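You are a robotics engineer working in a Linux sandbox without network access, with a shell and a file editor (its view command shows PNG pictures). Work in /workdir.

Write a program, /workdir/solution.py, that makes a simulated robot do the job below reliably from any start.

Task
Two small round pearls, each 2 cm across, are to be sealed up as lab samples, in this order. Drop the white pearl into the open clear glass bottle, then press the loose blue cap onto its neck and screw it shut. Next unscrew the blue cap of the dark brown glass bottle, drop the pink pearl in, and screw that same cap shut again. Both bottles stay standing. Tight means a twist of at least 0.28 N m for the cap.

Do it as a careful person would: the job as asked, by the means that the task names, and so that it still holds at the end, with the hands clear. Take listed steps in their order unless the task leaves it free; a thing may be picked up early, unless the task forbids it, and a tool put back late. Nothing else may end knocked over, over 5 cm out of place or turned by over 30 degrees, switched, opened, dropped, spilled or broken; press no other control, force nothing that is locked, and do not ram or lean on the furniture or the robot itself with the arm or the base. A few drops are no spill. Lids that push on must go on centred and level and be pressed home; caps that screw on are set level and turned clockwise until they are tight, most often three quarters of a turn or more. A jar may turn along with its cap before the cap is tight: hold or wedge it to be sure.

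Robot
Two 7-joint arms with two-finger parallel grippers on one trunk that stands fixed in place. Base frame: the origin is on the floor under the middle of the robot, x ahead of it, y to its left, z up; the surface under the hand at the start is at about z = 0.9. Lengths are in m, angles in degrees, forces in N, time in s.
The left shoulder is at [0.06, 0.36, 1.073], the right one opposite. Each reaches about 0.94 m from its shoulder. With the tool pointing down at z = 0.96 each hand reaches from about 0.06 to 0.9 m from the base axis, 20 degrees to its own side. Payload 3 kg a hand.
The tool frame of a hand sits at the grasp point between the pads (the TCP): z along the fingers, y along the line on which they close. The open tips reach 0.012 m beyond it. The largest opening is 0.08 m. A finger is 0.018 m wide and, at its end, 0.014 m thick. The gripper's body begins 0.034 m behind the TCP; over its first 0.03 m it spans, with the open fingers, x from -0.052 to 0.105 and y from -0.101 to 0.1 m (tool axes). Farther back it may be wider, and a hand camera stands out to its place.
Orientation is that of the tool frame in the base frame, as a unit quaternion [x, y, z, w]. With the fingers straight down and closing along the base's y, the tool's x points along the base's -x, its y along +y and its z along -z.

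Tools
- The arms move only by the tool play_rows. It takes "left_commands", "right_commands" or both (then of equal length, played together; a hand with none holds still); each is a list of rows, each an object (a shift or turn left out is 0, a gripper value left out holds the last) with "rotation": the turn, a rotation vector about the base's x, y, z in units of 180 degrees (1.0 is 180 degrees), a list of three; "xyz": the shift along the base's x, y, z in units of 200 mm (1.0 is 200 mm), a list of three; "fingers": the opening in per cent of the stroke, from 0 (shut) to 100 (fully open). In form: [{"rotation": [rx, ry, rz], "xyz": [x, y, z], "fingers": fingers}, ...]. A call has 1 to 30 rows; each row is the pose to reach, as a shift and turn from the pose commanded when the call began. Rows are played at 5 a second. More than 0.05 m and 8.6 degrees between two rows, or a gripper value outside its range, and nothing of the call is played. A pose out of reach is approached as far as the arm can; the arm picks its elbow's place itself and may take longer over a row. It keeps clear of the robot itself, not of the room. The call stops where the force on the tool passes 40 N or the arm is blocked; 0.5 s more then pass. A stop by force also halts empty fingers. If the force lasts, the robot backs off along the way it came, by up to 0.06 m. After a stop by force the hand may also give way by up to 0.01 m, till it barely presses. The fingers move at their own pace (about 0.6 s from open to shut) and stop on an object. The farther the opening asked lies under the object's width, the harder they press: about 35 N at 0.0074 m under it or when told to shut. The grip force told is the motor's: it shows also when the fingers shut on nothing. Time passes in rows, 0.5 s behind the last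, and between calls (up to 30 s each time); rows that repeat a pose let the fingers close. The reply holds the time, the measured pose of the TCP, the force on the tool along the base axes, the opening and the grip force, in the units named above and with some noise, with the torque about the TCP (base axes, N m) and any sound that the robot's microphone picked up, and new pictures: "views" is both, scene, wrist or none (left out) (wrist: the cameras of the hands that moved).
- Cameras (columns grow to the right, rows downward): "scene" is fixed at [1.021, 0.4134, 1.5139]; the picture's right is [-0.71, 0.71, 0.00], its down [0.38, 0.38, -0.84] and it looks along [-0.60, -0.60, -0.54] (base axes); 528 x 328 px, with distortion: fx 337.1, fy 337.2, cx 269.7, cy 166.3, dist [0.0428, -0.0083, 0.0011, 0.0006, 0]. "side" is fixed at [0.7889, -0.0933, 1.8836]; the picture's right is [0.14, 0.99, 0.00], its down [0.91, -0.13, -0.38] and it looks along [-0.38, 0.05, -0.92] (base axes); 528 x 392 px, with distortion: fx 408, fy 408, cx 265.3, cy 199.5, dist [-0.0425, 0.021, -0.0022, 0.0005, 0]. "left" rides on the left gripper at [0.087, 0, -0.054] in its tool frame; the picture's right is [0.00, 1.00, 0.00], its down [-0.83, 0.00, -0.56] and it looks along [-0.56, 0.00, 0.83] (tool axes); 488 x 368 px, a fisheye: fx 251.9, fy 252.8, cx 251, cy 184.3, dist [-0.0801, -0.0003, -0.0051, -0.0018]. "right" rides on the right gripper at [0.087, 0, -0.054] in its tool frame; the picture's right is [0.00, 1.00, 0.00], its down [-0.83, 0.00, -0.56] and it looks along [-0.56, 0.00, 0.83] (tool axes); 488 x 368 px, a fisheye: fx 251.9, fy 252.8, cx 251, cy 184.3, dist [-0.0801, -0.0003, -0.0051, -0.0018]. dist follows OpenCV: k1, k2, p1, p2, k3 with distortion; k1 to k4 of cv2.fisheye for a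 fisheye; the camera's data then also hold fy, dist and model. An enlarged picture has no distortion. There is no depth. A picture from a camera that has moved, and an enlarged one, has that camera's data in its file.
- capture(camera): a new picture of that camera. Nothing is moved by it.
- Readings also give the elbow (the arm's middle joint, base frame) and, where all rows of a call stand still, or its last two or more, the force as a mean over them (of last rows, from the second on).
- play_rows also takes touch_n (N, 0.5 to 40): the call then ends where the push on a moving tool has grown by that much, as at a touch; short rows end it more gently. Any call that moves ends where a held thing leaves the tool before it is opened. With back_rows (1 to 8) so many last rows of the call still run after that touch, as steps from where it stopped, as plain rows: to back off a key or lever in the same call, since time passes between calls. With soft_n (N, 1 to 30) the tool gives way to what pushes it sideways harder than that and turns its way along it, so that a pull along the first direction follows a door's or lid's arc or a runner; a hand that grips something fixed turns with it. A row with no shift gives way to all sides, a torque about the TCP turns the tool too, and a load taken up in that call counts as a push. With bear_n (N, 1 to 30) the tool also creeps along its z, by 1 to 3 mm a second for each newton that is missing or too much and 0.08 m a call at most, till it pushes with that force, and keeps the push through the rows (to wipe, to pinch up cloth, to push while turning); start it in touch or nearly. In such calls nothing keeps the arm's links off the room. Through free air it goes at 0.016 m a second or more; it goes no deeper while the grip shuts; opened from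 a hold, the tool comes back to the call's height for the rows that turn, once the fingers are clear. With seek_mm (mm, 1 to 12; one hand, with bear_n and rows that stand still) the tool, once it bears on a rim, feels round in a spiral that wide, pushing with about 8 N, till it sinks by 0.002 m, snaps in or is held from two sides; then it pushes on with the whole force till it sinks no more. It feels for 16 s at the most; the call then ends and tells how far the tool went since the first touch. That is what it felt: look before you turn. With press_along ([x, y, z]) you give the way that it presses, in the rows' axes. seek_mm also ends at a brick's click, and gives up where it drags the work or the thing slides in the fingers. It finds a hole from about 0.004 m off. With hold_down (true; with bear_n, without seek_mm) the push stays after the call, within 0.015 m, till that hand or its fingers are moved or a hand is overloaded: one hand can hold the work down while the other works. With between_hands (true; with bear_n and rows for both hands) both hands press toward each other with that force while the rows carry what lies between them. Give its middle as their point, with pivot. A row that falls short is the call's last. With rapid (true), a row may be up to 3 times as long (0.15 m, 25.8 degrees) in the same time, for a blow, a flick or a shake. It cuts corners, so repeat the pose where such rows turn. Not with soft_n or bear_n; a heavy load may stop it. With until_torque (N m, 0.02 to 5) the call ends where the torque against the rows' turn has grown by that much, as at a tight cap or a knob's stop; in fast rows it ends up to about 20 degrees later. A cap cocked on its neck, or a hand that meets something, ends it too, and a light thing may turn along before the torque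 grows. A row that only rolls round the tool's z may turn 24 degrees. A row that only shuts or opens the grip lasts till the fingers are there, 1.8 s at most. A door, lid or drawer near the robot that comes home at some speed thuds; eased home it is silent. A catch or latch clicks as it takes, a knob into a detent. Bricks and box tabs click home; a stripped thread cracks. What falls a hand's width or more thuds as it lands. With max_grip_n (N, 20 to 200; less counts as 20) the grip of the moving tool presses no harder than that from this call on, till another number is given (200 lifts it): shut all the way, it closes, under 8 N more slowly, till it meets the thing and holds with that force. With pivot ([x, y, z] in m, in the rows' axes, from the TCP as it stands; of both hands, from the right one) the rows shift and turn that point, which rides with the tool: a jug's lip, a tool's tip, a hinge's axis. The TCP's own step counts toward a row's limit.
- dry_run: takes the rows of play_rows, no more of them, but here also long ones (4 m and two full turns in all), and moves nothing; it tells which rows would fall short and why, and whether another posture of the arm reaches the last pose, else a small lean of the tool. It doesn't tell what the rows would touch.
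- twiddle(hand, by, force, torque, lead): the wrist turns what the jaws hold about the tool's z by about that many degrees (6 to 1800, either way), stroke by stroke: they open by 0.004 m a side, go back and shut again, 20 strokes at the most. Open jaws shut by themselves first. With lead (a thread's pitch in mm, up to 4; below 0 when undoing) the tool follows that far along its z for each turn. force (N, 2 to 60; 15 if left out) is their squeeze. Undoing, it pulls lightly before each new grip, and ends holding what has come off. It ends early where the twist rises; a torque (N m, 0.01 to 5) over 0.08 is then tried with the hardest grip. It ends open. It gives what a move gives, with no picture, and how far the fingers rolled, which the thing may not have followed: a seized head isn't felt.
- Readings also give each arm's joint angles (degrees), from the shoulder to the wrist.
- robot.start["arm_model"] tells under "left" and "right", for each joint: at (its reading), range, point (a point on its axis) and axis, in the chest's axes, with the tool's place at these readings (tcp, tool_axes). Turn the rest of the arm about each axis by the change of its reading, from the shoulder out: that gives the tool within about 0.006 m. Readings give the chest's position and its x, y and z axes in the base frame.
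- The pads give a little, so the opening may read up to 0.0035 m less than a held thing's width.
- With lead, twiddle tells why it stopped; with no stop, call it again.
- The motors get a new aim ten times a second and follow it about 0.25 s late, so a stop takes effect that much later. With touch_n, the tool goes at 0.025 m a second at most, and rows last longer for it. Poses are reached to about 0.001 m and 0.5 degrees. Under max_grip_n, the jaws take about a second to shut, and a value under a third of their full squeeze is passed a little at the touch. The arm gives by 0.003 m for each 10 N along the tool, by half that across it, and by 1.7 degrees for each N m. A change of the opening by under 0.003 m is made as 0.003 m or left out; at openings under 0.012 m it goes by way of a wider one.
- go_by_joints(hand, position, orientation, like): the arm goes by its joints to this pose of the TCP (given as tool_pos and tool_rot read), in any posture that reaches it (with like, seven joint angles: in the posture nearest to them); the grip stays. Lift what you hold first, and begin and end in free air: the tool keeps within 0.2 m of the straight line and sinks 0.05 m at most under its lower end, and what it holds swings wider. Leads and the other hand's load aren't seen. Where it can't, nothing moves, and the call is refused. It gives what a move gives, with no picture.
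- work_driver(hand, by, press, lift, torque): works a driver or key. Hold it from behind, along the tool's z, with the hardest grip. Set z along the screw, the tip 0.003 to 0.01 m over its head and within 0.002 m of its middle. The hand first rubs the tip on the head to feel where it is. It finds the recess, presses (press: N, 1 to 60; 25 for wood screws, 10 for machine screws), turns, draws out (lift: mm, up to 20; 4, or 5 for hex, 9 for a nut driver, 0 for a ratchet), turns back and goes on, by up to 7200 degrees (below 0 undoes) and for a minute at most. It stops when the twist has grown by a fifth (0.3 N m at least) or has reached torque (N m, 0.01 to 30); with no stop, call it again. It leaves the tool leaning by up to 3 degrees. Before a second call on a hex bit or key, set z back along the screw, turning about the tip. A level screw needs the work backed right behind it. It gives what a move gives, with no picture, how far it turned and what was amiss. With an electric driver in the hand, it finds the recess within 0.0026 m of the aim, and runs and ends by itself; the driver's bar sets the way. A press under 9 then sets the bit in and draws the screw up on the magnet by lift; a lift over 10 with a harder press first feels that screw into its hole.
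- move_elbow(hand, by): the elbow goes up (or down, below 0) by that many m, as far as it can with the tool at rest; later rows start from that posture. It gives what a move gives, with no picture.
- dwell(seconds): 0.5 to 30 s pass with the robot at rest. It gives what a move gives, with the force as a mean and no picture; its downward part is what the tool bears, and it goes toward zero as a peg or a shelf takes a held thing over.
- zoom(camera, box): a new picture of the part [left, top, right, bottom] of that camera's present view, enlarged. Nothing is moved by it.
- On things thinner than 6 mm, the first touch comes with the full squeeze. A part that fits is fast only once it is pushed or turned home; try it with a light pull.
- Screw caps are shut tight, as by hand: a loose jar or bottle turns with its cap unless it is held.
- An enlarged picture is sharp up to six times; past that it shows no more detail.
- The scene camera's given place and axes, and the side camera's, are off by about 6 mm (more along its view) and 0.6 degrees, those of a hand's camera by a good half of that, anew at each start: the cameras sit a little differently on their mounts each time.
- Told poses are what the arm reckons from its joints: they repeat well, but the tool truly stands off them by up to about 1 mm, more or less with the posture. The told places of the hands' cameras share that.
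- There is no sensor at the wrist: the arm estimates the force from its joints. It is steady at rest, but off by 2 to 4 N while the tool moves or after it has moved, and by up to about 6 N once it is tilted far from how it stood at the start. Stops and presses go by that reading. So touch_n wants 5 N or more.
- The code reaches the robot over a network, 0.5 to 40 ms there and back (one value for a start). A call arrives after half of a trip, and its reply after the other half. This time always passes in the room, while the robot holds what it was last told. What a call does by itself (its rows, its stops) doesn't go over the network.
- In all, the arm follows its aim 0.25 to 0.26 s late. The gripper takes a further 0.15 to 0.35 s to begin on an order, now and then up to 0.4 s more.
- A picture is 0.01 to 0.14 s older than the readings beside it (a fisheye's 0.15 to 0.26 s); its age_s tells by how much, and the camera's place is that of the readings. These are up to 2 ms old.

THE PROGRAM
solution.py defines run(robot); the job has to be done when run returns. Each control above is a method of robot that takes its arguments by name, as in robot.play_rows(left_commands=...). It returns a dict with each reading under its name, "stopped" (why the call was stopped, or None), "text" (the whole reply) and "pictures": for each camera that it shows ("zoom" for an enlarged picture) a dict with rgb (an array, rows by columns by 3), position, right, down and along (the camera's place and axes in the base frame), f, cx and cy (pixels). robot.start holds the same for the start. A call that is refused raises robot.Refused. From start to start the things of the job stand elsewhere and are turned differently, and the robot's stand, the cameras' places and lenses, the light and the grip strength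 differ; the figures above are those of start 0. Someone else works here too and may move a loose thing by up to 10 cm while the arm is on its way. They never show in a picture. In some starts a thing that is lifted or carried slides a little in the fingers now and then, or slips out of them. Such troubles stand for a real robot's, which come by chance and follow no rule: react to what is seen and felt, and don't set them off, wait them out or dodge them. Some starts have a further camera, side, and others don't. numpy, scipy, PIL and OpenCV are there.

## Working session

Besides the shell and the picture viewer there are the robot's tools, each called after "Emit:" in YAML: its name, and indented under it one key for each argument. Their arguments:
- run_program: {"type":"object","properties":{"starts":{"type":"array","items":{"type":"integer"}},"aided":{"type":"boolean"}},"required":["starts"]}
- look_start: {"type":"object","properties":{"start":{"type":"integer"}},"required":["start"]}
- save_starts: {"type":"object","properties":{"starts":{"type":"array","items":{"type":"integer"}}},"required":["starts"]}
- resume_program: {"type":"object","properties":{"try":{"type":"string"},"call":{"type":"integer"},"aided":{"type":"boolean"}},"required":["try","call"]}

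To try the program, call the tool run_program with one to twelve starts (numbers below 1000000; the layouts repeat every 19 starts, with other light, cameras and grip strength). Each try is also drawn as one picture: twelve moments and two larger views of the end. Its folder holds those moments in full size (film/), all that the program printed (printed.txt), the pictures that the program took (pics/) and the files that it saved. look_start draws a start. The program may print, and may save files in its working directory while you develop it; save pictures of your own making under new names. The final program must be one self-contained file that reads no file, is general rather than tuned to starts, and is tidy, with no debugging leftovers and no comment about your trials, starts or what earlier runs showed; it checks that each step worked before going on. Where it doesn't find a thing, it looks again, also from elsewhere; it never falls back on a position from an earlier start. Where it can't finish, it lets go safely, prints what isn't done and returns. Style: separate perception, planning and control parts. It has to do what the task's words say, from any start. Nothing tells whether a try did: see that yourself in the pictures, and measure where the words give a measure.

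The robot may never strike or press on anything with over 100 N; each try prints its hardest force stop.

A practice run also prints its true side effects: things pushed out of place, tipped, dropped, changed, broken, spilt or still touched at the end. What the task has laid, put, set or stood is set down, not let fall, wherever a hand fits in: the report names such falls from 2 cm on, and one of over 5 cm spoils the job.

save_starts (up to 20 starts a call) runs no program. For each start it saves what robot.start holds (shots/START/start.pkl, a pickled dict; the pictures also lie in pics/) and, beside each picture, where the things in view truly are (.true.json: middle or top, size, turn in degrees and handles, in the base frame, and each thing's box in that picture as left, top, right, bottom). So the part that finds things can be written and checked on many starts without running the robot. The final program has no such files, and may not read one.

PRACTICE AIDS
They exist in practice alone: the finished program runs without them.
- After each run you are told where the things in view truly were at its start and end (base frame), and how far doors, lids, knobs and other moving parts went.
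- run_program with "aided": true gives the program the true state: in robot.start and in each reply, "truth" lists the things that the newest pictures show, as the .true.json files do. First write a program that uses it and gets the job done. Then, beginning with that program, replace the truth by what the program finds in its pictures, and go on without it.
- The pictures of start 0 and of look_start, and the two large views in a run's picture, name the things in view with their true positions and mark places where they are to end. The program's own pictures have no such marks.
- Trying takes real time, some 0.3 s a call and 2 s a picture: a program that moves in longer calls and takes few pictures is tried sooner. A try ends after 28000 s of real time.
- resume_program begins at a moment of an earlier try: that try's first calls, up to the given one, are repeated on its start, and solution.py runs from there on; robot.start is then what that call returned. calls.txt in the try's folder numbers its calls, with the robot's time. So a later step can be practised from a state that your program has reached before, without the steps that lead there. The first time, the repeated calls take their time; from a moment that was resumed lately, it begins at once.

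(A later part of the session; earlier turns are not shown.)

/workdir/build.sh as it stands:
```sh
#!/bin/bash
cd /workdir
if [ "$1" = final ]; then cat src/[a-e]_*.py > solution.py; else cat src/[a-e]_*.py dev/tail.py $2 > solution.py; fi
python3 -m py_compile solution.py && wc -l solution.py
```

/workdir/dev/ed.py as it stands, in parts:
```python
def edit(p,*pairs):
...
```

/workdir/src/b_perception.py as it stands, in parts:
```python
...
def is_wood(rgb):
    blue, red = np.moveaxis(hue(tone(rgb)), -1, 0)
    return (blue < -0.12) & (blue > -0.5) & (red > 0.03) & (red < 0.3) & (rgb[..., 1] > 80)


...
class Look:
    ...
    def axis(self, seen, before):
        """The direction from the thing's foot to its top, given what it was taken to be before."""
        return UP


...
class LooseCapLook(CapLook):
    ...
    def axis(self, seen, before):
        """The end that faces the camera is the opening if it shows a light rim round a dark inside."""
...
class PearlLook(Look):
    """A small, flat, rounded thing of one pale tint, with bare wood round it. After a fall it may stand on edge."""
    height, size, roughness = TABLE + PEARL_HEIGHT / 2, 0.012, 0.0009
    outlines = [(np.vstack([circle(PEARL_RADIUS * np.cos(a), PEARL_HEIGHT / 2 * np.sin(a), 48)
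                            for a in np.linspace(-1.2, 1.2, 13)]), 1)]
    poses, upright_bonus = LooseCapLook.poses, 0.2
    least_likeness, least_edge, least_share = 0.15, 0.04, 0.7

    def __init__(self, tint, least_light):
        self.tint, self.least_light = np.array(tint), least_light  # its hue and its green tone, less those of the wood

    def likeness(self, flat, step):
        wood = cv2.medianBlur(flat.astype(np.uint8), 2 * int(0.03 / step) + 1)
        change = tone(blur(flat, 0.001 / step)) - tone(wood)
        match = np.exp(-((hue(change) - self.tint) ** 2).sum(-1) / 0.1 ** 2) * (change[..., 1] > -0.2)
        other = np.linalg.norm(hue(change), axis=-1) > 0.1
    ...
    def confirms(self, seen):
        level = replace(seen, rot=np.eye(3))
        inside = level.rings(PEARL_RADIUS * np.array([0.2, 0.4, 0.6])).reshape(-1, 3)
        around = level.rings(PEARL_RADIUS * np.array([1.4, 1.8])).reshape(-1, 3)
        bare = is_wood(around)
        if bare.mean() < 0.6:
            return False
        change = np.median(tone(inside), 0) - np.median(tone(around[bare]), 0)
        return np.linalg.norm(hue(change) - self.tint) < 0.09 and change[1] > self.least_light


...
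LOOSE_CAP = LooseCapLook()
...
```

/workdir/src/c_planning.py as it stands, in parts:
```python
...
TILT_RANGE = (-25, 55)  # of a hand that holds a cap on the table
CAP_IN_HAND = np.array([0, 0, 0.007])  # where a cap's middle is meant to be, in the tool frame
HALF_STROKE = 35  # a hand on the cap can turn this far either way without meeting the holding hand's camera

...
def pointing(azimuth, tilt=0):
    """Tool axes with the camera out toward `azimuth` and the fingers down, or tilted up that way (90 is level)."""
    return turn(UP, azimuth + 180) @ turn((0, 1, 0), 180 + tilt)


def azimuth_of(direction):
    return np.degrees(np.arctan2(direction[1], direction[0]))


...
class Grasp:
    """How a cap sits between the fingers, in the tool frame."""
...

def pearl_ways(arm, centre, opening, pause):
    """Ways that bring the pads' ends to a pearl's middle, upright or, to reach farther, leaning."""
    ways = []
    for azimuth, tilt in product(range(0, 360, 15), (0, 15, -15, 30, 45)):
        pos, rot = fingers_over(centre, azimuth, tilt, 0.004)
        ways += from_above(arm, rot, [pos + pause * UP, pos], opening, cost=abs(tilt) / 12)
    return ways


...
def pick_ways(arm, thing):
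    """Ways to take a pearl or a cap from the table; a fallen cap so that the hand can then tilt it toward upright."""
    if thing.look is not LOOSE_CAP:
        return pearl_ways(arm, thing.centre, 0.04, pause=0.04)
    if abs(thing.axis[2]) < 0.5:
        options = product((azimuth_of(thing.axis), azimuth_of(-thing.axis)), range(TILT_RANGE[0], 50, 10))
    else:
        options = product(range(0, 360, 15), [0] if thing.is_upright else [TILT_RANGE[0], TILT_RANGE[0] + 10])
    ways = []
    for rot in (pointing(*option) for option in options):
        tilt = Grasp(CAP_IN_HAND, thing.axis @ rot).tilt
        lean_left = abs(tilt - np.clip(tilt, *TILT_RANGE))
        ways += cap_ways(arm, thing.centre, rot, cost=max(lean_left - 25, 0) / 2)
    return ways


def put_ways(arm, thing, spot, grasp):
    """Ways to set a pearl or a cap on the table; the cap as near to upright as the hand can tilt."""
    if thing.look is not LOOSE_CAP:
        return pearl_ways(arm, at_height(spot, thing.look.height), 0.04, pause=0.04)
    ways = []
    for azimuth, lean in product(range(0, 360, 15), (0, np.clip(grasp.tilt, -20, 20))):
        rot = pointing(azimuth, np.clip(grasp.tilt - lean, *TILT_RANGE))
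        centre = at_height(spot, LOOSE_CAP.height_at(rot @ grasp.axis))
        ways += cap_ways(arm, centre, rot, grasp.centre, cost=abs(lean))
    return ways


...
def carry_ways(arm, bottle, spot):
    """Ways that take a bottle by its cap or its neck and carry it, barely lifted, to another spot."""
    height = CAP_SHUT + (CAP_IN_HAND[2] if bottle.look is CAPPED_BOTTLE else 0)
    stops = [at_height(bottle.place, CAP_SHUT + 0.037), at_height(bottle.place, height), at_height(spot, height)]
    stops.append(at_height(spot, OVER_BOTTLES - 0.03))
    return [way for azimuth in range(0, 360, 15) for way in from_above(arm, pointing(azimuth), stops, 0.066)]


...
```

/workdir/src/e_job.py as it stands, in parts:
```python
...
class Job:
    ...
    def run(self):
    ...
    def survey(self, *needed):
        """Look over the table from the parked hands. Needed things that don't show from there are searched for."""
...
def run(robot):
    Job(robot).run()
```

```bash
cd /workdir/dev; cat > /tmp/e1.py <<'EOF'
from ed import edit
edit('src/b_perception.py',
("""        bare = is_wood(around)
        if bare.mean() < 0.6:
            return False
""","""        bare = is_wood(around)
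        if bare.mean() < 0.6 or (seen.rot[2, 2] < 0.5 and seen.share < self.least_share_on_edge):
            return False
"""),
("""    least_likeness, least_edge, least_share = 0.15, 0.04, 0.7
""","""    least_likeness, least_edge, least_share, least_share_on_edge = 0.15, 0.04, 0.7, 0.85
"""))
edit('src/c_planning.py',
("""HALF_STROKE = 35""","""ALL_ROUND = range(0, 360, 15)
HALF_STROKE = 35"""),
("def pearl_ways(arm, centre, opening, pause):","def pearl_ways(arm, centre, opening, pause, azimuths=ALL_ROUND):"),
("product(range(0, 360, 15), (0, 15, -15, 30, 45))","product(azimuths, (0, 15, -15, 30, 45))"),
(('''    """Ways to take a pearl or a cap from the table;''','''        tilt = Grasp(CAP_IN_HAND, thing.axis @ rot).tilt'''),
'''    """Ways to take a pearl or a cap across its rim; a fallen cap so that the hand can then tilt it toward upright."""
    if abs(thing.axis[2]) < 0.5:
        azimuths, tilts = (azimuth_of(thing.axis), azimuth_of(-thing.axis)), range(TILT_RANGE[0], 50, 10)
    else:
        azimuths, tilts = ALL_ROUND, [0] if thing.is_upright else [TILT_RANGE[0], TILT_RANGE[0] + 10]
    if thing.look is not LOOSE_CAP:
        return pearl_ways(arm, thing.centre, 0.04, pause=0.04, azimuths=azimuths)
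    ways = []
    for rot in (pointing(*option) for option in product(azimuths, tilts)):
'''),
("product(range(0, 360, 15), (0, np.clip","product(ALL_ROUND, (0, np.clip"),
("for azimuth in range(0, 360, 15) for way in","for azimuth in ALL_ROUND for way in"),
)
EOF
cat ed.py; PYTHONPATH=. python3 /tmp/e1.py; cd ..; grep -n 'def pick_ways' -A22 src/c_planning.py
```

```text
def edit(p,*pairs):
    p='/workdir/'+p
    s=open(p).read()
    for a,b in pairs:
        if isinstance(a,tuple):
            i=s.index(a[0]);j=s.index(a[1],i) if a[1] else len(s);s=s[:i]+b+s[j:]
        else:
            assert s.count(a)>=1,a
            s=s.replace(a,b)
    open(p,'w').write(s)
406:def pick_ways(arm, thing):
407-    """Ways to take a pearl or a cap across its rim; a fallen cap so that the hand can then tilt it toward upright."""
408-    if abs(thing.axis[2]) < 0.5:
409-        azimuths, tilts = (azimuth_of(thing.axis), azimuth_of(-thing.axis)), range(TILT_RANGE[0], 50, 10)
410-    else:
411-        azimuths, tilts = ALL_ROUND, [0] if thing.is_upright else [TILT_RANGE[0], TILT_RANGE[0] + 10]
412-    if thing.look is not LOOSE_CAP:
413-        return pearl_ways(arm, thing.centre, 0.04, pause=0.04, azimuths=azimuths)
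414-    ways = []
415-    for rot in (pointing(*option) for option in product(azimuths, tilts)):
416-        tilt = Grasp(CAP_IN_HAND, thing.axis @ rot).tilt
417-        lean_left = abs(tilt - np.clip(tilt, *TILT_RANGE))
418-        ways += cap_ways(arm, thing.centre, rot, cost=max(lean_left - 25, 0) / 2)
419-    return ways
420-
421-
422-def put_ways(arm, thing, spot, grasp):
423-    """Ways to set a pearl or a cap on the table; the cap as near to upright as the hand can tilt."""
424-    if thing.look is not LOOSE_CAP:
425-        return pearl_ways(arm, at_height(spot, thing.look.height), 0.04, pause=0.04)
426-    ways = []
427-    for azimuth, lean in product(ALL_ROUND, (0, np.clip(grasp.tilt, -20, 20))):
428-        rot = pointing(azimuth, np.clip(grasp.tilt - lean, *TILT_RANGE))
```

```bash
cd /workdir; ./build.sh dev
```

```text
1887 solution.py
```

Emit:
run_program:
  starts: [214,215]
  aided: true

```text
start 214: the program ran to its end; ended at 610 s after 414 calls; force stops 0; side effects: none; picture: runs/044_start214/film.png
truly, at the start (base frame, m): coin pearl middle [0.587, -0.397, 0.906], turned -83.0 degrees; lab bottle top [0.598, -0.026, 0.905], turned 38.0 degrees; lab bottle middle [0.598, -0.026, 0.968], turned 38.0 degrees; lab bottle middle [0.746, 0.041, 0.968], turned 50.0 degrees; coin pearl middle [0.763, 0.46, 0.906], turned -11.0 degrees; lab bottle top [0.746, 0.041, 0.905], turned 50.0 degrees; cap middle [0.746, 0.041, 1.029], turned 50.0 degrees
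truly, at the end (base frame, m): coin pearl middle [0.598, -0.025, 0.911], turned -63.0 degrees; lab bottle top [0.597, -0.026, 0.905], turned 39.0 degrees; lab bottle middle [0.597, -0.026, 0.968], turned 39.0 degrees; lab bottle middle [0.744, 0.04, 0.968], turned 50.0 degrees; coin pearl middle [0.741, 0.043, 0.911], turned -30.0 degrees; lab bottle top [0.744, 0.04, 0.905], turned 50.0 degrees
truly, parts that move: flat-nose pliers moving handle turns from 0 (shut) to 30 (open) degrees: 5 at the start, 5 to 5 on the way, 5 at the end; round-nose pliers moving handle turns from 0 (shut) to 30 (open) degrees: 5 at the start, 5 to 5 on the way, 5 at the end
Trying to unscrew the brown bottle's cap: the brown bottle does not look open.
Both pearls are sealed in their bottles.
calls 414 robot time 609.7 real 1404

start 215: the program ran to its end; ended at 728 s after 541 calls; force stops 0; side effects: none; picture: runs/044_start215/film.png
truly, at the start (base frame, m): coin pearl middle [0.599, -0.16, 0.906], turned -108.0 degrees; lab bottle top [0.533, -0.066, 0.905], turned -17.0 degrees; lab bottle middle [0.533, -0.066, 0.968], turned -17.0 degrees; lab bottle middle [0.682, -0.044, 0.968], turned -174.0 degrees; coin pearl middle [0.748, 0.412, 0.906], turned 28.0 degrees; lab bottle top [0.682, -0.044, 0.905], turned -174.0 degrees; cap middle [0.682, -0.044, 1.029], turned -174.0 degrees; cap middle [0.71, -0.22, 0.913], turned 90.0 degrees
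truly, at the end (base frame, m): coin pearl middle [0.532, -0.067, 0.911], turned -169.0 degrees; lab bottle top [0.531, -0.066, 0.905], turned -19.0 degrees; lab bottle middle [0.531, -0.066, 0.968], turned -19.0 degrees; lab bottle middle [0.681, -0.043, 0.968], turned -175.0 degrees; coin pearl middle [0.694, -0.058, 0.911], turned -9.0 degrees; lab bottle top [0.681, -0.043, 0.905], turned -175.0 degrees; cap middle [0.531, -0.066, 1.029], turned 90.0 degrees
truly, parts that move: flat-nose pliers moving handle turns from 0 (shut) to 30 (open) degrees: 5 at the start, 5 to 5 on the way, 5 at the end; round-nose pliers moving handle turns from 0 (shut) to 30 (open) degrees: 5 at the start, 5 to 5 on the way, 5 at the end
Trying to find the things and check the hand cameras: a call for the right arm was refused: it found no way there; nothing moved.
Trying to screw the loose cap onto the clear bottle: the cap slipped out of the right hand.
Both pearls are sealed in their bottles.
calls 540 robot time 728.0 real 1563
```

```bash
cd /workdir; grep -v '\] pl\|\] go' runs/044_start214/log.txt | grep -v regrip | cut -c1-190 | sed -n '1,200p' | awk -F'[][ ]' '$2>=60' | head -120; grep -n 'REFUSED' -B4 -A3 runs/044_start215/log.txt | cut -c1-220
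```

```text
[63 69s] see white exp [ 0.5876 -0.3978] range 0.28 [ 0.5867 -0.3969] dz 4.3 sh 1.00  true [0.587, -0.397, 0.906] tilt 0 ERR [-0.3  0.1]
[66 72s] see white exp [ 0.5867 -0.3969] range 0.14 [ 0.5864 -0.3969] dz 3.4 sh 1.00  true [0.587, -0.397, 0.906] tilt 0 ERR [-0.6  0.1]
[66 72s] << approach cost 3.6 az 15 tilt -0
[70 80s] >> approach right clear bottle
[73 84s] see mouth exp [ 0.6001 -0.0261] range 0.16 [ 0.5973 -0.0259] dz -0.9 sh 0.82  true [0.598, -0.026, 0.968] tilt 0 ERR [-0.7  0.1]
[76 86s] see mouth exp [ 0.5973 -0.0259] range 0.13 [ 0.598  -0.0258] dz 0.3 sh 0.63  true [0.598, -0.026, 0.968] tilt 0 ERR [-0.   0.2]
[77 86s] << approach cost 0.8 az 45 tilt -0
[81 90s] >> peek right clear bottle white pearl
[85 95s] see inside exp [ 0.598  -0.0258] range 0.26 [ 0.5981 -0.0253] dz -10.9 sh 0.94  true [0.598, -0.026, 0.911] tilt 0 ERR [0.1 0.7]
[85 95s] >> let_go
[87 99s] >> close clear bottle
[87 99s] >> survey clear bottle
[91 100s] see mouth exp [ 0.598  -0.0258] range 0.54 [ 0.6001 -0.0261] dz -1.4 sh 0.98  true [0.598, -0.026, 0.968] tilt 0 ERR [ 2.1 -0.1]
[92 100s] see capped exp [0.7468 0.0423] range 0.61 [0.7467 0.0422] dz -1.3 sh 1.00   
[93 100s] see cap exp [ 0.712  -0.1709] range 0.61 [ 0.7119 -0.1708] dz -1.9 sh 1.00 axis [0. 0. 1.]  
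[94 100s] see pink exp [0.7643 0.4612] range 0.61 [0.7644 0.4613] dz -3.1 sh 1.00  true [0.763, 0.46, 0.906] tilt 0 ERR [1.4 1.3]
[94 100s] >> stand_up cap
[94 100s] >> hold clear bottle
[94 100s] >> approach left clear bottle
[98 114s] see mouth exp [ 0.6001 -0.0261] range 0.22 [ 0.5983 -0.0262] dz -0.9 sh 1.00  true [0.598, -0.026, 0.968] tilt 0 ERR [ 0.3 -0.2]
[101 116s] see mouth exp [ 0.5983 -0.0262] range 0.15 [ 0.5983 -0.0261] dz -0.1 sh 0.94  true [0.598, -0.026, 0.968] tilt 0 ERR [ 0.3 -0.1]
[101 116s] << approach cost 7.8 az -175 tilt 86
[102 121s] >> has_moved clear bottle
[102 121s] >> search clear bottle
[104 121s] see mouth exp [ 0.5983 -0.0261] range 0.54 [ 0.6   -0.026] dz -1.3 sh 0.99  true [0.598, -0.026, 0.968] tilt 0 ERR [ 2. -0.]
[106 124s] >> pick right cap
[106 124s] >> approach right cap
[110 130s] see cap exp [ 0.7119 -0.1708] range 0.27 [ 0.7094 -0.17  ] dz 0.9 sh 1.00 axis [0. 0. 1.] true [0.71, -0.17, 0.913] tilt 0 ERR [-0.6  0. ]
[113 132s] see cap exp [ 0.7094 -0.17  ] range 0.15 [ 0.7094 -0.1699] dz 0.1 sh 1.00 axis [0. 0. 1.] true [0.71, -0.17, 0.913] tilt 0 ERR [-0.6  0.1]
[113 132s] << approach cost 1.9 az 15 tilt -0
[117 141s] >> approach right clear bottle
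[120 146s] see mouth exp [ 0.5983 -0.0261] range 0.16 [ 0.5974 -0.0255] dz -0.4 sh 0.95  true [0.598, -0.026, 0.968] tilt 0 ERR [-0.6  0.5]
[121 148s] << approach cost 2.6 az -175 tilt -0
[121 148s] >> seat right clear bottle
[123 148s] inhand True [-1.1 -0.1  7. ] tilt -0.1 true [-0.7 -0.3  7.1] tilt 0
[138 180s] >> tighten right
[178 258s] << tighten True [('cap', [0.598, -0.026, 1.029], -173.0, 0), ('lab', [0.598, -0.026, 0.968], 37.0, 0)]
[183 262s] see capped exp [ 0.5974 -0.0255] range 0.17 [ 0.598  -0.0254] dz -0.8 sh 0.96  true [0.598, -0.026, 1.029] tilt 0 ERR [0.  0.6]
[183 262s] >> let_go
[191 277s] >> uncap brown bottle
[191 277s] >> survey brown bottle
[196 279s] see capped exp [ 0.5974 -0.0255] range 0.55 [ 0.5994 -0.0264] dz -4.2 sh 1.00   
[197 279s] see capped exp [0.7467 0.0422] range 0.61 [0.7462 0.0422] dz -2.0 sh 1.00   
[198 279s] see pink exp [0.7644 0.4613] range 0.61 [0.7641 0.461 ] dz -2.7 sh 1.00  true [0.763, 0.46, 0.906] tilt 0 ERR [1.1 1. ]
[198 279s] >> hold brown bottle
[198 279s] >> approach right brown bottle
[202 286s] see capped exp [0.7462 0.0422] range 0.23 [0.7455 0.0397] dz 0.3 sh 0.93  true [0.746, 0.041, 1.029] tilt 0 ERR [-0.5 -1.3]
[205 289s] see capped exp [0.7455 0.0397] range 0.15 [0.7459 0.0401] dz -0.1 sh 0.88  true [0.746, 0.041, 1.029] tilt 0 ERR [-0.1 -0.9]
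[205 289s] << approach cost 9.3 az -85 tilt 86
[206 294s] >> has_moved brown bottle
[206 294s] >> search brown bottle
[208 294s] see capped exp [0.7459 0.0401] range 0.61 [0.7462 0.0429] dz -2.9 sh 1.00  true [0.746, 0.041, 1.029] tilt 0 ERR [0.2 1.9]
[210 296s] >> approach left brown bottle
[214 302s] see capped exp [0.7459 0.0401] range 0.18 [0.7461 0.0415] dz -0.4 sh 0.99  true [0.746, 0.041, 1.029] tilt 0 ERR [0.1 0.5]
[217 304s] see capped exp [0.7461 0.0415] range 0.13 [0.746  0.0415] dz -0.7 sh 0.94  true [0.746, 0.041, 1.029] tilt 0 ERR [0.  0.5]
[217 304s] << approach cost 3.2 az -85 tilt -0
[217 304s] >> take_off left brown bottle
[218 304s] see capped exp [0.746  0.0415] range 0.13 [0.746  0.0416] dz -0.7 sh 0.94  true [0.745, 0.041, 1.029] tilt 0 ERR [1.  0.6]
[257 381s] see mouth exp [0.746  0.0415] range 0.19 NONE  true [0.745, 0.04, 0.968] tilt 0 
[257 381s] PRINT Trying to unscrew the brown bottle's cap: the brown bottle does not look open.
[257 381s] >> let_go
[257 381s] >> put_down left
[258 381s] inhand True [-1.2  0.7  7.2] tilt -0.2 true [-1.6  0.1  7.4] tilt 0
[274 411s] >> uncap brown bottle
[274 411s] >> survey brown bottle
[279 413s] see capped exp [ 0.5994 -0.0264] range 0.55 [ 0.5993 -0.0261] dz -3.6 sh 1.00   
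[280 413s] see mouth exp [0.746  0.0415] range 0.61 [0.746  0.0418] dz -2.1 sh 0.77  true [0.745, 0.041, 0.968] tilt 0 ERR [1.  0.8]
[281 413s] see cap exp [0.63 0.16] range 0.58 [0.6318 0.1599] dz -1.2 sh 0.99 axis [0. 0. 1.]  
[282 413s] see pink exp [0.7641 0.461 ] range 0.61 [0.7643 0.461 ] dz -2.3 sh 1.00  true [0.763, 0.46, 0.906] tilt 0 ERR [1.3 1. ]
[282 413s] >> let_go
[282 413s] >> drop pink pearl brown bottle
[282 413s] >> survey brown bottle
[285 413s] see capped exp [ 0.5993 -0.0261] range 0.55 [ 0.5994 -0.026 ] dz -3.5 sh 1.00   
[286 413s] see mouth exp [0.746  0.0418] range 0.61 [0.7459 0.0418] dz -2.2 sh 0.78  true [0.745, 0.041, 0.968] tilt 0 ERR [0.9 0.8]
[287 413s] see cap exp [0.6318 0.1599] range 0.58 [0.6318 0.1598] dz -1.6 sh 0.99 axis [0. 0. 1.]  
[288 413s] see pink exp [0.7643 0.461 ] range 0.61 [0.7642 0.461 ] dz -2.9 sh 1.00  true [0.763, 0.46, 0.906] tilt 0 ERR [1.2 1. ]
[288 413s] >> pick left pink pearl
[288 413s] >> approach left pink pearl
[292 429s] see pink exp [0.7642 0.461 ] range 0.28 [0.7637 0.4602] dz 3.9 sh 1.00  true [0.763, 0.46, 0.906] tilt 0 ERR [0.7 0.2]
[295 432s] see pink exp [0.7637 0.4602] range 0.14 [0.7632 0.4602] dz -0.8 sh 1.00  true [0.763, 0.46, 0.906] tilt 0 ERR [0.2 0.2]
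[295 432s] << approach cost 4.0 az -0 tilt -0
[299 440s] >> approach left brown bottle
[302 443s] see mouth exp [0.7459 0.0418] range 0.16 [0.7455 0.0409] dz -0.3 sh 0.97  true [0.745, 0.041, 0.968] tilt 0 ERR [ 0.5 -0.1]
[305 445s] see mouth exp [0.7455 0.0409] range 0.13 [0.7456 0.0408] dz 0.1 sh 0.71  true [0.745, 0.041, 0.968] tilt 0 ERR [ 0.6 -0.2]
[306 445s] << approach cost 1.7 az -30 tilt -0
[310 450s] >> peek left brown bottle pink pearl
[314 456s] see inside exp [0.7456 0.0408] range 0.26 NONE  true [0.742, 0.044, 0.911] tilt 0 
[317 457s] see inside exp [0.7456 0.0408] range 0.26 [0.7423 0.0433] dz 14.1 sh 1.00  true [0.742, 0.044, 0.911] tilt 0 ERR [ 0.3 -0.7]
[317 457s] >> let_go
[319 463s] >> close brown bottle
[319 463s] >> survey brown bottle
[323 464s] see capped exp [ 0.5994 -0.026 ] range 0.55 [ 0.5993 -0.0261] dz -3.6 sh 1.00   
[324 464s] see mouth exp [0.7456 0.0408] range 0.61 [0.7456 0.042 ] dz -2.9 sh 0.77  true [0.745, 0.041, 0.968] tilt 0 ERR [0.6 1. ]
[325 464s] see cap exp [0.6318 0.1598] range 0.58 [0.6317 0.1601] dz -0.8 sh 0.99 axis [0. 0. 1.]  
[325 464s] >> stand_up cap
[325 464s] >> hold brown bottle
[325 464s] >> approach right brown bottle
[329 475s] see mouth exp [0.7456 0.042 ] range 0.22 [0.7444 0.0402] dz -1.6 sh 1.00  true [0.745, 0.041, 0.968] tilt 0 ERR [-0.6 -0.8]
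[332 477s] see mouth exp [0.7444 0.0402] range 0.14 [0.7446 0.0402] dz -1.1 sh 0.98  true [0.745, 0.041, 0.968] tilt 0 ERR [-0.4 -0.8]
[332 477s] << approach cost 14.5 az -85 tilt 86
[333 482s] >> has_moved brown bottle
[333 482s] >> search brown bottle
[335 482s] see mouth exp [0.7446 0.0402] range 0.61 [0.7456 0.0419] dz -1.4 sh 0.72  true [0.745, 0.041, 0.968] tilt 0 ERR [0.6 0.9]
[337 485s] >> pick left cap
[337 485s] >> approach left cap
[341 490s] see cap exp [0.6317 0.1601] range 0.28 [0.6311 0.1594] dz 1.0 sh 1.00 axis [0. 0. 1.] true [0.631, 0.159, 0.913] tilt 0 ERR [0.1 0.4]
[344 493s] see cap exp [0.6311 0.1594] range 0.15 [0.6309 0.1593] dz -0.0 sh 0.96 axis [0. 0. 1.] true [0.631, 0.159, 0.913] tilt 0 ERR [-0.1  0.3]
[344 493s] << approach cost 1.7 az -15 tilt -0
[348 502s] >> approach left brown bottle
[351 505s] see mouth exp [0.7446 0.0402] range 0.16 [0.7446 0.0403] dz -0.4 sh 0.94  true [0.744, 0.04, 0.968] tilt 0 ERR [0.6 0.3]
[352 506s] << approach cost 6.1 az -85 tilt -0
[352 506s] >> seat left brown bottle
[354 507s] inhand True [1.  0.6 6.5] tilt 0.3 true [0.7 0.3 6.8] tilt 0
[361 516s] >> tighten left
[400 591s] << tighten True [('cap', [0.745, 0.041, 1.029], 141.0, 0), ('lab', [0.745, 0.041, 0.968], 48.0, 0)]
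[405 596s] see capped exp [0.7446 0.0403] range 0.17 [0.745  0.0412] dz -0.2 sh 0.93  true [0.745, 0.04, 1.029] tilt 0 ERR [-0.   1.2]
[405 596s] >> let_go
[414 610s] >> let_go
[414 610s] PRINT Both pearls are sealed in their bottles.
42-[49 52s] see mouth exp [ 0.5341 -0.069 ] range 0.13 [ 0.5357 -0.0671] dz -5.6 sh 0.90  true [0.533, -0.066, 0.968] tilt 0 ERR [ 2.7 -1.1]
43-[50 53s] pl r [0.534, -0.0696, 1.1259] yaw 119.7 F [-1.3, 2.7, 0.1] Tz -0.14 0.09 w 0.0801 g 0.1      
44-[52 54s] see mouth exp [ 0.5341 -0.069 ] range 0.17 [ 0.535  -0.0657] dz -5.6 sh 0.92  true [0.533, -0.066, 0.968] tilt 0 ERR [2.  0.3]
45-[53 55s] go r [0.5283, -0.0631, 1.1382] yaw 119.8 F [-2.4, 2.3, -1.3] Tz -0.01 0.08 w 0.0801 g 0.1 q [-49, 32, 100, 108, -40, 82, -60]     
46:[53 55s] REFUSED go_by_joints it found no way there; nothing moved
47-[53 55s] PRINT Trying to find the things and check the hand cameras: a call for the right arm was refused: it found no way there; nothing moved.
48-[53 55s] >> let_go
49-[54 57s] go r [0.559, -0.2332, 1.1142] yaw 59.4 F [0.0, 2.6, -0.8] Tz -0.09 -0.07 w 0.0801 g 0.0 q [-28, 6, 51, 106, -20, 90, -32]     
```

```bash
cd /workdir; grep '<< calibrate' runs/042_start214/log.txt; awk -F'[][ ]' '$2>=96 && $2<=112' runs/042_start214/log.txt | cut -c1-200; sed -n '100,110p' runs/042_start214/calls.txt | cut -c1-160
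```

```text
[61 53s] << calibrate [ 4.1  2.8 -3.9] [ 0.1  -0.19 -0.06]
[80 76s] << calibrate [ 2.4 -0.4 -3.3] [ 0.13 -0.15 -0.06]
[96 96s] see white exp [ 0.5866 -0.3975] range 0.14 [ 0.5864 -0.3971] dz 3.0 sh 1.00  true [0.587, -0.397, 0.906] tilt 0 ERR [-0.6 -0.1]
[96 96s] << approach cost 3.7 az 15 tilt -0
[97 98s] pl r [0.587, -0.3972, 0.9149] yaw 15.1 F [-1.3, -1.0, 2.6] Tz -0.09 0.04 w 0.04 g 0.1   {'touch_n': 10}   
[98 100s] pl r [0.587, -0.397, 0.915] yaw 14.7 F [-0.9, 0.1, 1.7] Tz -0.09 -0.08 w 0.0198 g 17.9 in [0 0 9] t0 y-83   {'max_grip_n': 20}   
[99 101s] pl r [0.5855, -0.3978, 0.9535] yaw 14.7 F [-0.5, -0.5, -0.9] Tz -0.14 -0.08 w 0.0198 g 17.6 in [0 0 9] t0 y-83      
[100 103s] pl r [0.5873, -0.3993, 1.1157] yaw 14.7 F [1.1, 0.6, 2.3] Tz -0.13 -0.01 w 0.0198 g 17.2 in [0 0 9] t0 y-83      
[100 103s] >> approach right clear bottle
[101 104s] go r [0.6116, -0.217, 1.1158] yaw 28.9 F [6.0, 10.2, 3.0] Tz 0.04 -0.01 w 0.007 g 0.1 q [5, 2, 9, 109, 2, 69, -15] OFF [34, 11, 3, 98, -1, 71, -7]  thud STOP stopped (right hand): the held 
[101 104s] PRINT Trying to drop the white pearl into the clear bottle: the white pearl slipped out of the right hand.
[101 104s] >> let_go
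[102 105s] go l [0.4804, 0.3972, 1.3226] yaw -0.0 F [0.6, 0.4, -1.6] Tz -0.29 -0.02 w 0.08 g 0.0 q [-5, -21, 0, 103, 0, 98, -5]     
[103 107s] pl r [0.6064, -0.1953, 1.1168] yaw 30.0 F [-1.1, 1.6, 0.1] Tz -0.13 0.01 w 0.08 g 0.1      
[104 109s] go r [0.4803, -0.395, 1.3234] yaw 0.1 F [-0.1, 1.1, 0.5] Tz -0.15 -0.12 w 0.08 g 0.1 q [-4, -21, -1, 103, 0, 98, -4]     
[104 109s] >> drop white pearl clear bottle
[104 109s] >> survey clear bottle
[109 111s] see mouth exp [0.5503 0.017 ] range 0.54 [0.5504 0.017 ] dz -2.1 sh 0.98  true [0.549, 0.016, 0.968] tilt 0 ERR [1.4 1. ]
[110 111s] see capped exp [0.7465 0.0424] range 0.61 [0.7465 0.0424] dz -1.7 sh 1.00   
[111 111s] see cap exp [ 0.7107 -0.1728] range 0.61 [ 0.711  -0.1726] dz -2.6 sh 1.00 axis [0. 0. 1.]  
[112 111s] see white exp [ 0.92 -0.14] range 0.75 NONE   
100 103.0 s play_rows
101 104.5 s go_by_joints
102 105.3 s go_by_joints
103 106.8 s play_rows
104 109.0 s go_by_joints
105 110.0 s dwell
106 110.0 s capture
107 111.0 s dwell
108 111.0 s capture
109 111.5 s zoom
110 111.7 s zoom
```

```bash
cd /workdir; cat > dev/x_res.py <<'EOF'
def _main(robot):
    job=Job(robot)
    for h,m in zip(job.hands,[[4.1,2.8,-3.9,0.1,-0.19,-0.06], [2.4,-0.4,-3.3,0.13,-0.15,-0.06]]): h.mount=np.r_[np.array(m[:3])/1000,np.radians(m[3:])]
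    steps=job.steps()
    job.steps=lambda:[("prep",lambda:job.survey(job.clear,job.brown,job.pink))]+steps[1:2]
    job.run()
EOF
./build.sh dev dev/x_res.py
```

```text
1893 solution.py
```

Emit:
resume_program:
  try: "042_start214"
  call: 104
  aided: true

```text
start 214: the program ran to its end; ended at 240 s after 122 calls; force stops 0; side effects: none; picture: runs/045_start214/film.png
truly, at the start (base frame, m): coin pearl middle [0.587, -0.397, 0.906], turned -83.0 degrees; lab bottle top [0.598, -0.026, 0.905], turned 38.0 degrees; lab bottle middle [0.598, -0.026, 0.968], turned 38.0 degrees; lab bottle middle [0.746, 0.041, 0.968], turned 50.0 degrees; coin pearl middle [0.763, 0.46, 0.906], turned -11.0 degrees; lab bottle top [0.746, 0.041, 0.905], turned 50.0 degrees; cap middle [0.746, 0.041, 1.029], turned 50.0 degrees
truly, at the end (base frame, m): coin pearl middle [0.557, 0.02, 0.915], turned 129.0 degrees; lab bottle top [0.549, 0.016, 0.905], turned 48.0 degrees; lab bottle middle [0.549, 0.016, 0.968], turned 48.0 degrees; lab bottle middle [0.746, 0.041, 0.968], turned 50.0 degrees; coin pearl middle [0.763, 0.46, 0.906], turned -11.0 degrees; lab bottle top [0.746, 0.041, 0.905], turned 50.0 degrees
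truly, parts that move: flat-nose pliers moving handle turns from 0 (shut) to 30 (open) degrees: 5 at the start, 5 to 5 on the way, 5 at the end; round-nose pliers moving handle turns from 0 (shut) to 30 (open) degrees: 5 at the start, 5 to 5 on the way, 5 at the end
Trying to drop the white pearl into the clear bottle: the white pearl is not where it was seen.
Trying to drop the white pearl into the clear bottle: the white pearl is not where it was seen.
Both pearls are sealed in their bottles.
calls 120 robot time 239.7 real 252
```

```bash
cd /workdir; grep -v 'see pink\|see cap\|see mouth' runs/045_start214/log.txt | cut -c1-180 | head -150
```

```text
[0 0s] >> let_go
[0 0s] >> survey clear bottle brown bottle pink pearl
[8 111s] see white exp [ 0.92  -0.142] range 0.89 NONE   
[9 111s] see white exp [ 0.92  -0.142] range 0.75 NONE   
[10 111s] see white exp [0.81 0.18] range 0.67 NONE   
[11 111s] see white exp [ 0.83 -0.39] range 0.65 NONE   
[12 111s] see white exp [ 1.014 -0.8  ] range 0.88 NONE   
[13 111s] see white exp [ 0.614 -0.296] range 0.53 NONE  true [0.609, -0.293, 0.91] tilt 90 
[14 111s] >> let_go
[14 111s] >> drop white pearl clear bottle
[14 111s] >> survey clear bottle
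[20 111s] see white exp [ 0.92 -0.14] range 0.75 NONE   
[21 111s] see white exp [ 0.92 -0.14] range 0.89 NONE   
[22 111s] see white exp [0.806 0.18 ] range 0.67 NONE   
[23 111s] see white exp [ 0.83 -0.39] range 0.65 NONE   
[24 111s] see white exp [ 0.612 -0.296] range 0.53 [ 0.6092 -0.2951] dz -3.8 sh 0.89  true [0.609, -0.293, 0.91] tilt 90 ERR [ 0.2 -2.1]
[25 111s] >> pick right white pearl
[25 111s] >> approach right white pearl
[26 122s] pl r [0.4797, -0.3958, 1.3232] yaw 0.1 F [0.1, 0.8, -0.3] Tz -0.15 0.02 w 0.04 g 0.1      
[27 124s] go r [0.6096, -0.2943, 1.1157] yaw 62.4 F [-1.0, -0.9, 1.3] Tz -0.07 0.07 w 0.04 g 0.1 q [34, -1, -28, 113, 0, 68, -55]     
[29 125s] see white exp [ 0.6092 -0.2951] range 0.28 [ 0.6092 -0.2931] dz -5.4 sh 1.00  true [0.609, -0.293, 0.91] tilt 90 ERR [ 0.2 -0.1]
[30 126s] pl r [0.609, -0.2941, 0.959] yaw 62.3 F [0.0, -0.7, 1.8] Tz 0.06 0.04 w 0.04 g 0.1      
[32 128s] see white exp [ 0.6092 -0.2931] range 0.14 NONE  true [0.609, -0.293, 0.91] tilt 90 
[33 130s] pl r [0.6088, -0.294, 1.1158] yaw 62.3 F [0.5, -0.2, -1.1] Tz -0.05 0.06 w 0.04 g 0.0      
[33 130s] >> search white pearl
[37 131s] see white exp [ 0.6092 -0.2931] range 0.28 [ 0.609 -0.293] dz -4.9 sh 1.00  true [0.609, -0.293, 0.91] tilt 90 ERR [ 0. -0.]
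[38 133s] go r [0.5688, -0.3127, 1.26] yaw 2.4 F [1.4, 1.5, -0.9] Tz -0.17 -0.16 w 0.04 g 0.1 q [-5, -16, 5, 112, 15, 73, -4]     
[39 135s] go r [0.5483, -0.2723, 1.298] yaw -56.9 F [-0.9, 1.1, 1.6] Tz -0.17 -0.12 w 0.04 g 0.1 q [-52, -32, 44, 110, 32, 80, 45]     
[40 137s] go r [0.6094, -0.2929, 1.1158] yaw -121.8 F [-2.1, 0.9, 1.7] Tz -0.13 -0.09 w 0.04 g 0.1 q [-93, -46, 79, 110, 45, 84, 98]     
[42 138s] see white exp [ 0.609 -0.293] range 0.28 [ 0.6083 -0.292 ] dz -5.0 sh 0.94  true [0.609, -0.293, 0.91] tilt 90 ERR [-0.7  1. ]
[43 140s] pl r [0.6079, -0.2921, 0.9593] yaw -121.4 F [-1.4, 0.9, 3.0] Tz -0.01 -0.08 w 0.04 g 0.0      
[45 141s] see white exp [ 0.6083 -0.292 ] range 0.14 [ 0.6067 -0.2963] dz 0.7 sh 0.96  true [0.609, -0.293, 0.91] tilt 90 ERR [-2.3 -3.3]
[46 144s] pl r [0.6087, -0.2928, 1.1161] yaw -121.6 F [-0.1, 0.8, -1.2] Tz 0.0 -0.14 w 0.04 g 0.1      
[47 149s] go r [0.5514, -0.2928, 1.2397] yaw -53.1 F [1.7, 0.9, -0.5] Tz -0.12 0.1 w 0.04 g 0.1 q [-43, -25, 41, 116, 21, 75, 45]     
[48 151s] go r [0.5669, -0.3011, 1.1165] yaw 14.9 F [-0.5, 0.0, 1.9] Tz -0.13 0.1 w 0.04 g 0.0 q [0, -8, 6, 121, 1, 67, -9]     
[50 152s] see white exp [ 0.6067 -0.2963] range 0.30 [ 0.6086 -0.2934] dz -0.1 sh 0.94  true [0.609, -0.293, 0.91] tilt 90 ERR [-0.4 -0.4]
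[50 152s] PRINT Trying to drop the white pearl into the clear bottle: the white pearl is not where it was seen.
[50 152s] >> let_go
[51 153s] pl r [0.5669, -0.3011, 1.1163] yaw 14.8 F [-0.3, 0.2, 2.1] Tz -0.13 0.08 w 0.08 g 0.0      
[52 156s] go r [0.4801, -0.3954, 1.3227] yaw -0.1 F [-0.2, -1.6, 0.1] Tz -0.11 -0.16 w 0.08 g 0.1 q [-6, -21, 1, 104, 0, 98, -5]     
[52 156s] >> drop white pearl clear bottle
[52 156s] >> survey clear bottle
[59 156s] see white exp [ 0.6086 -0.2934] range 0.53 [ 0.6093 -0.2949] dz -4.1 sh 0.92  true [0.609, -0.293, 0.91] tilt 90 ERR [ 0.3 -1.9]
[60 156s] >> pick right white pearl
[60 156s] >> approach right white pearl
[61 164s] pl r [0.4802, -0.3955, 1.3226] yaw -0.1 F [-0.3, -1.8, 0.1] Tz -0.12 -0.14 w 0.0398 g 0.0      
[62 166s] go r [0.5146, -0.2976, 1.3073] yaw -55.3 F [0.2, 0.4, -0.4] Tz -0.08 0.02 w 0.0398 g 0.0 q [-48, -30, 40, 107, 20, 89, 46]     
[63 168s] go r [0.6091, -0.295, 1.1156] yaw -118.5 F [-1.5, 1.2, 1.7] Tz -0.06 -0.11 w 0.0398 g 0.0 q [-91, -39, 81, 110, 39, 80, 98]     
[65 169s] see white exp [ 0.6093 -0.2949] range 0.28 [ 0.6084 -0.292 ] dz -5.2 sh 0.99  true [0.609, -0.293, 0.91] tilt 90 ERR [-0.6  1. ]
[66 171s] pl r [0.6081, -0.2922, 0.9593] yaw -118.6 F [-0.7, -0.4, 2.3] Tz -0.08 0.03 w 0.0398 g 0.0      
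[68 172s] see white exp [ 0.6084 -0.292 ] range 0.14 [ 0.6069 -0.2966] dz 0.1 sh 0.96  true [0.609, -0.293, 0.91] tilt 90 ERR [-2.1 -3.6]
[69 174s] pl r [0.6095, -0.2946, 1.1155] yaw -118.6 F [-1.5, -1.4, 0.6] Tz -0.18 -0.17 w 0.0398 g 0.0      
[70 179s] go r [0.5606, -0.2943, 1.2209] yaw -66.7 F [1.1, 1.0, 1.1] Tz -0.07 -0.03 w 0.0398 g 0.1 q [-42, -23, 41, 116, 19, 73, 60]     
[71 181s] go r [0.5672, -0.3011, 1.1155] yaw -14.9 F [-0.8, 0.9, 1.0] Tz -0.14 0.01 w 0.0398 g 0.1 q [1, -8, 5, 121, 1, 67, 21]     
[73 182s] see white exp [ 0.6069 -0.2966] range 0.29 [ 0.6079 -0.2931] dz 0.4 sh 1.00  true [0.609, -0.293, 0.91] tilt 90 ERR [-1.1 -0.1]
[74 184s] go r [0.5515, -0.2922, 1.2394] yaw -68.0 F [0.6, 0.5, -1.9] Tz -0.02 -0.06 w 0.0398 g 0.0 q [-43, -26, 41, 116, 21, 75, 60]     
[75 186s] go r [0.6084, -0.2926, 1.1156] yaw -120.9 F [-0.5, 0.7, 1.7] Tz -0.1 -0.05 w 0.0398 g 0.0 q [-93, -45, 79, 110, 45, 84, 97]     
[77 187s] see white exp [ 0.6079 -0.2931] range 0.28 [ 0.6084 -0.292 ] dz -5.4 sh 0.96  true [0.609, -0.293, 0.91] tilt 90 ERR [-0.6  1. ]
[78 189s] pl r [0.6082, -0.2927, 0.9592] yaw -120.8 F [-0.8, -0.4, 2.2] Tz -0.09 -0.06 w 0.0398 g 0.0      
[80 190s] see white exp [ 0.6084 -0.292 ] range 0.14 [ 0.6065 -0.2961] dz 1.0 sh 0.94  true [0.609, -0.293, 0.91] tilt 90 ERR [-2.5 -3.1]
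[81 192s] pl r [0.6074, -0.2921, 1.1159] yaw -120.9 F [0.4, -0.8, -3.2] Tz -0.07 -0.07 w 0.0398 g 0.1      
[81 192s] PRINT Trying to drop the white pearl into the clear bottle: the white pearl is not where it was seen.
[81 192s] >> let_go
[82 194s] pl r [0.6074, -0.2923, 1.1158] yaw -120.9 F [0.4, -0.8, -3.1] Tz -0.08 -0.09 w 0.0798 g 0.1      
[83 196s] go r [0.5048, -0.2905, 1.3188] yaw -55.8 F [-0.9, 1.6, 0.9] Tz 0.0 -0.16 w 0.0798 g 0.0 q [-48, -33, 40, 107, 22, 90, 46]     
[84 198s] go r [0.4798, -0.3959, 1.3229] yaw 0.1 F [-1.7, 1.9, 1.3] Tz -0.19 -0.01 w 0.0798 g 0.1 q [-5, -21, 0, 104, 0, 98, -5]     
[84 198s] >> drop white pearl clear bottle
[84 198s] >> survey clear bottle
[91 199s] see white exp [ 0.6065 -0.2961] range 0.53 [ 0.6094 -0.2947] dz -3.7 sh 0.88  true [0.609, -0.293, 0.91] tilt 90 ERR [ 0.4 -1.7]
[92 199s] >> pick right white pearl
[92 199s] >> approach right white pearl
[93 205s] pl r [0.4799, -0.3955, 1.323] yaw 0.1 F [-1.5, 1.6, 2.3] Tz -0.19 0.02 w 0.0398 g 0.1      
[94 208s] go r [0.6086, -0.2954, 1.116] yaw 61.2 F [-0.5, -0.4, 2.2] Tz -0.14 0.03 w 0.0398 g 0.0 q [6, 12, 10, 96, -23, 94, -43]     
[96 209s] see white exp [ 0.6094 -0.2947] range 0.31 [ 0.61   -0.2927] dz -7.4 sh 1.00  true [0.609, -0.293, 0.91] tilt 90 ERR [1.  0.3]
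[97 211s] pl r [0.6108, -0.2927, 0.9626] yaw 61.5 F [1.0, -0.3, 0.7] Tz -0.11 -0.02 w 0.0398 g 0.1      
[99 212s] see white exp [ 0.61   -0.2927] range 0.16 [ 0.6088 -0.2928] dz -2.5 sh 1.00  true [0.609, -0.293, 0.91] tilt 90 ERR [-0.2  0.2]
[99 212s] << approach cost 4.4 az 61 tilt 30
[100 215s] pl r [0.6086, -0.2926, 0.922] yaw 61.5 F [-1.2, -1.4, 3.0] Tz -0.08 0.22 w 0.0398 g 0.0   {'touch_n': 10}   
[101 217s] pl r [0.6084, -0.2929, 0.9221] yaw 61.4 F [-0.3, -2.1, 1.4] Tz -0.16 0.02 w 0.0198 g 17.9 in [-6  0 11] t90 y-28   {'max_grip_n': 20}   
[102 218s] pl r [0.6104, -0.292, 0.9619] yaw 61.4 F [-0.5, -1.1, 1.4] Tz -0.09 -0.04 w 0.0198 g 17.8 in [-6  0 10] t90 y-28      
[103 220s] pl r [0.6089, -0.2958, 1.1168] yaw 61.2 F [-1.7, -1.7, 1.0] Tz -0.08 0.05 w 0.0198 g 17.7 in [-6  0 10] t90 y-28      
[103 220s] >> approach right clear bottle
[104 222s] go r [0.5505, 0.0167, 1.1163] yaw 45.2 F [-1.0, 0.4, 0.5] Tz -0.1 -0.01 w 0.0192 g 17.9 in [-6  0 11] t62 y-79 q [34, 11, 4, 98, -1, 72, -7]     
[107 224s] pl r [0.5484, 0.0159, 1.0689] yaw 44.7 F [-0.7, -0.3, 1.3] Tz -0.08 -0.17 w 0.0192 g 18.3 in [-6  0 11] t61 y-80      
[110 226s] << approach cost 0.9 az 45 tilt -0
[111 227s] pl r [0.5488, 0.0161, 1.0532] yaw 45.0 F [-1.1, 2.2, 3.5] Tz -0.04 0.0 w 0.0192 g 18.3 in [-6  0 11] t61 y-79   {'touch_n': 10}   
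[112 228s] pl r [0.5488, 0.0161, 1.0532] yaw 45.0 F [-0.5, 2.6, 1.7] Tz -0.04 0.0 w 0.0302 g 0.2    thud  
[113 229s] pl r [0.5485, 0.0163, 1.069] yaw 45.0 F [-0.3, 0.4, 0.3] Tz -0.03 -0.14 w 0.0302 g 0.0      
[114 230s] pl r [0.5507, 0.0168, 1.1167] yaw 45.0 F [0.3, 0.3, 0.6] Tz 0.0 -0.16 w 0.0302 g 0.0      
[114 230s] >> peek right clear bottle white pearl
[115 233s] go r [0.5925, -0.0596, 1.116] yaw -60.1 F [-0.2, 2.7, 1.1] Tz 0.03 -0.02 w 0.0302 g 0.1 q [20, 10, 10, 100, -2, 71, 91]     
[116 234s] pl r [0.5924, -0.059, 1.1163] yaw -59.9 F [0.7, 1.4, 0.6] Tz 0.04 0.01 w 0.0302 g 0.1      
[118 235s] see inside exp [0.5488 0.0162] range 0.26 [0.5558 0.0202] dz -7.3 sh 0.94  true [0.557, 0.02, 0.915] tilt 90 ERR [-1.2  0.2]
[118 235s] >> let_go
[119 237s] pl r [0.5924, -0.0591, 1.1163] yaw -59.9 F [0.7, 1.3, 0.5] Tz 0.04 0.0 w 0.08 g 0.0      
[120 240s] go r [0.4794, -0.3964, 1.3231] yaw 0.1 F [1.3, 0.7, 1.2] Tz -0.12 -0.06 w 0.08 g 0.0 q [-5, -21, 0, 104, 0, 97, -5]     
[120 240s] PRINT Both pearls are sealed in their bottles.
```

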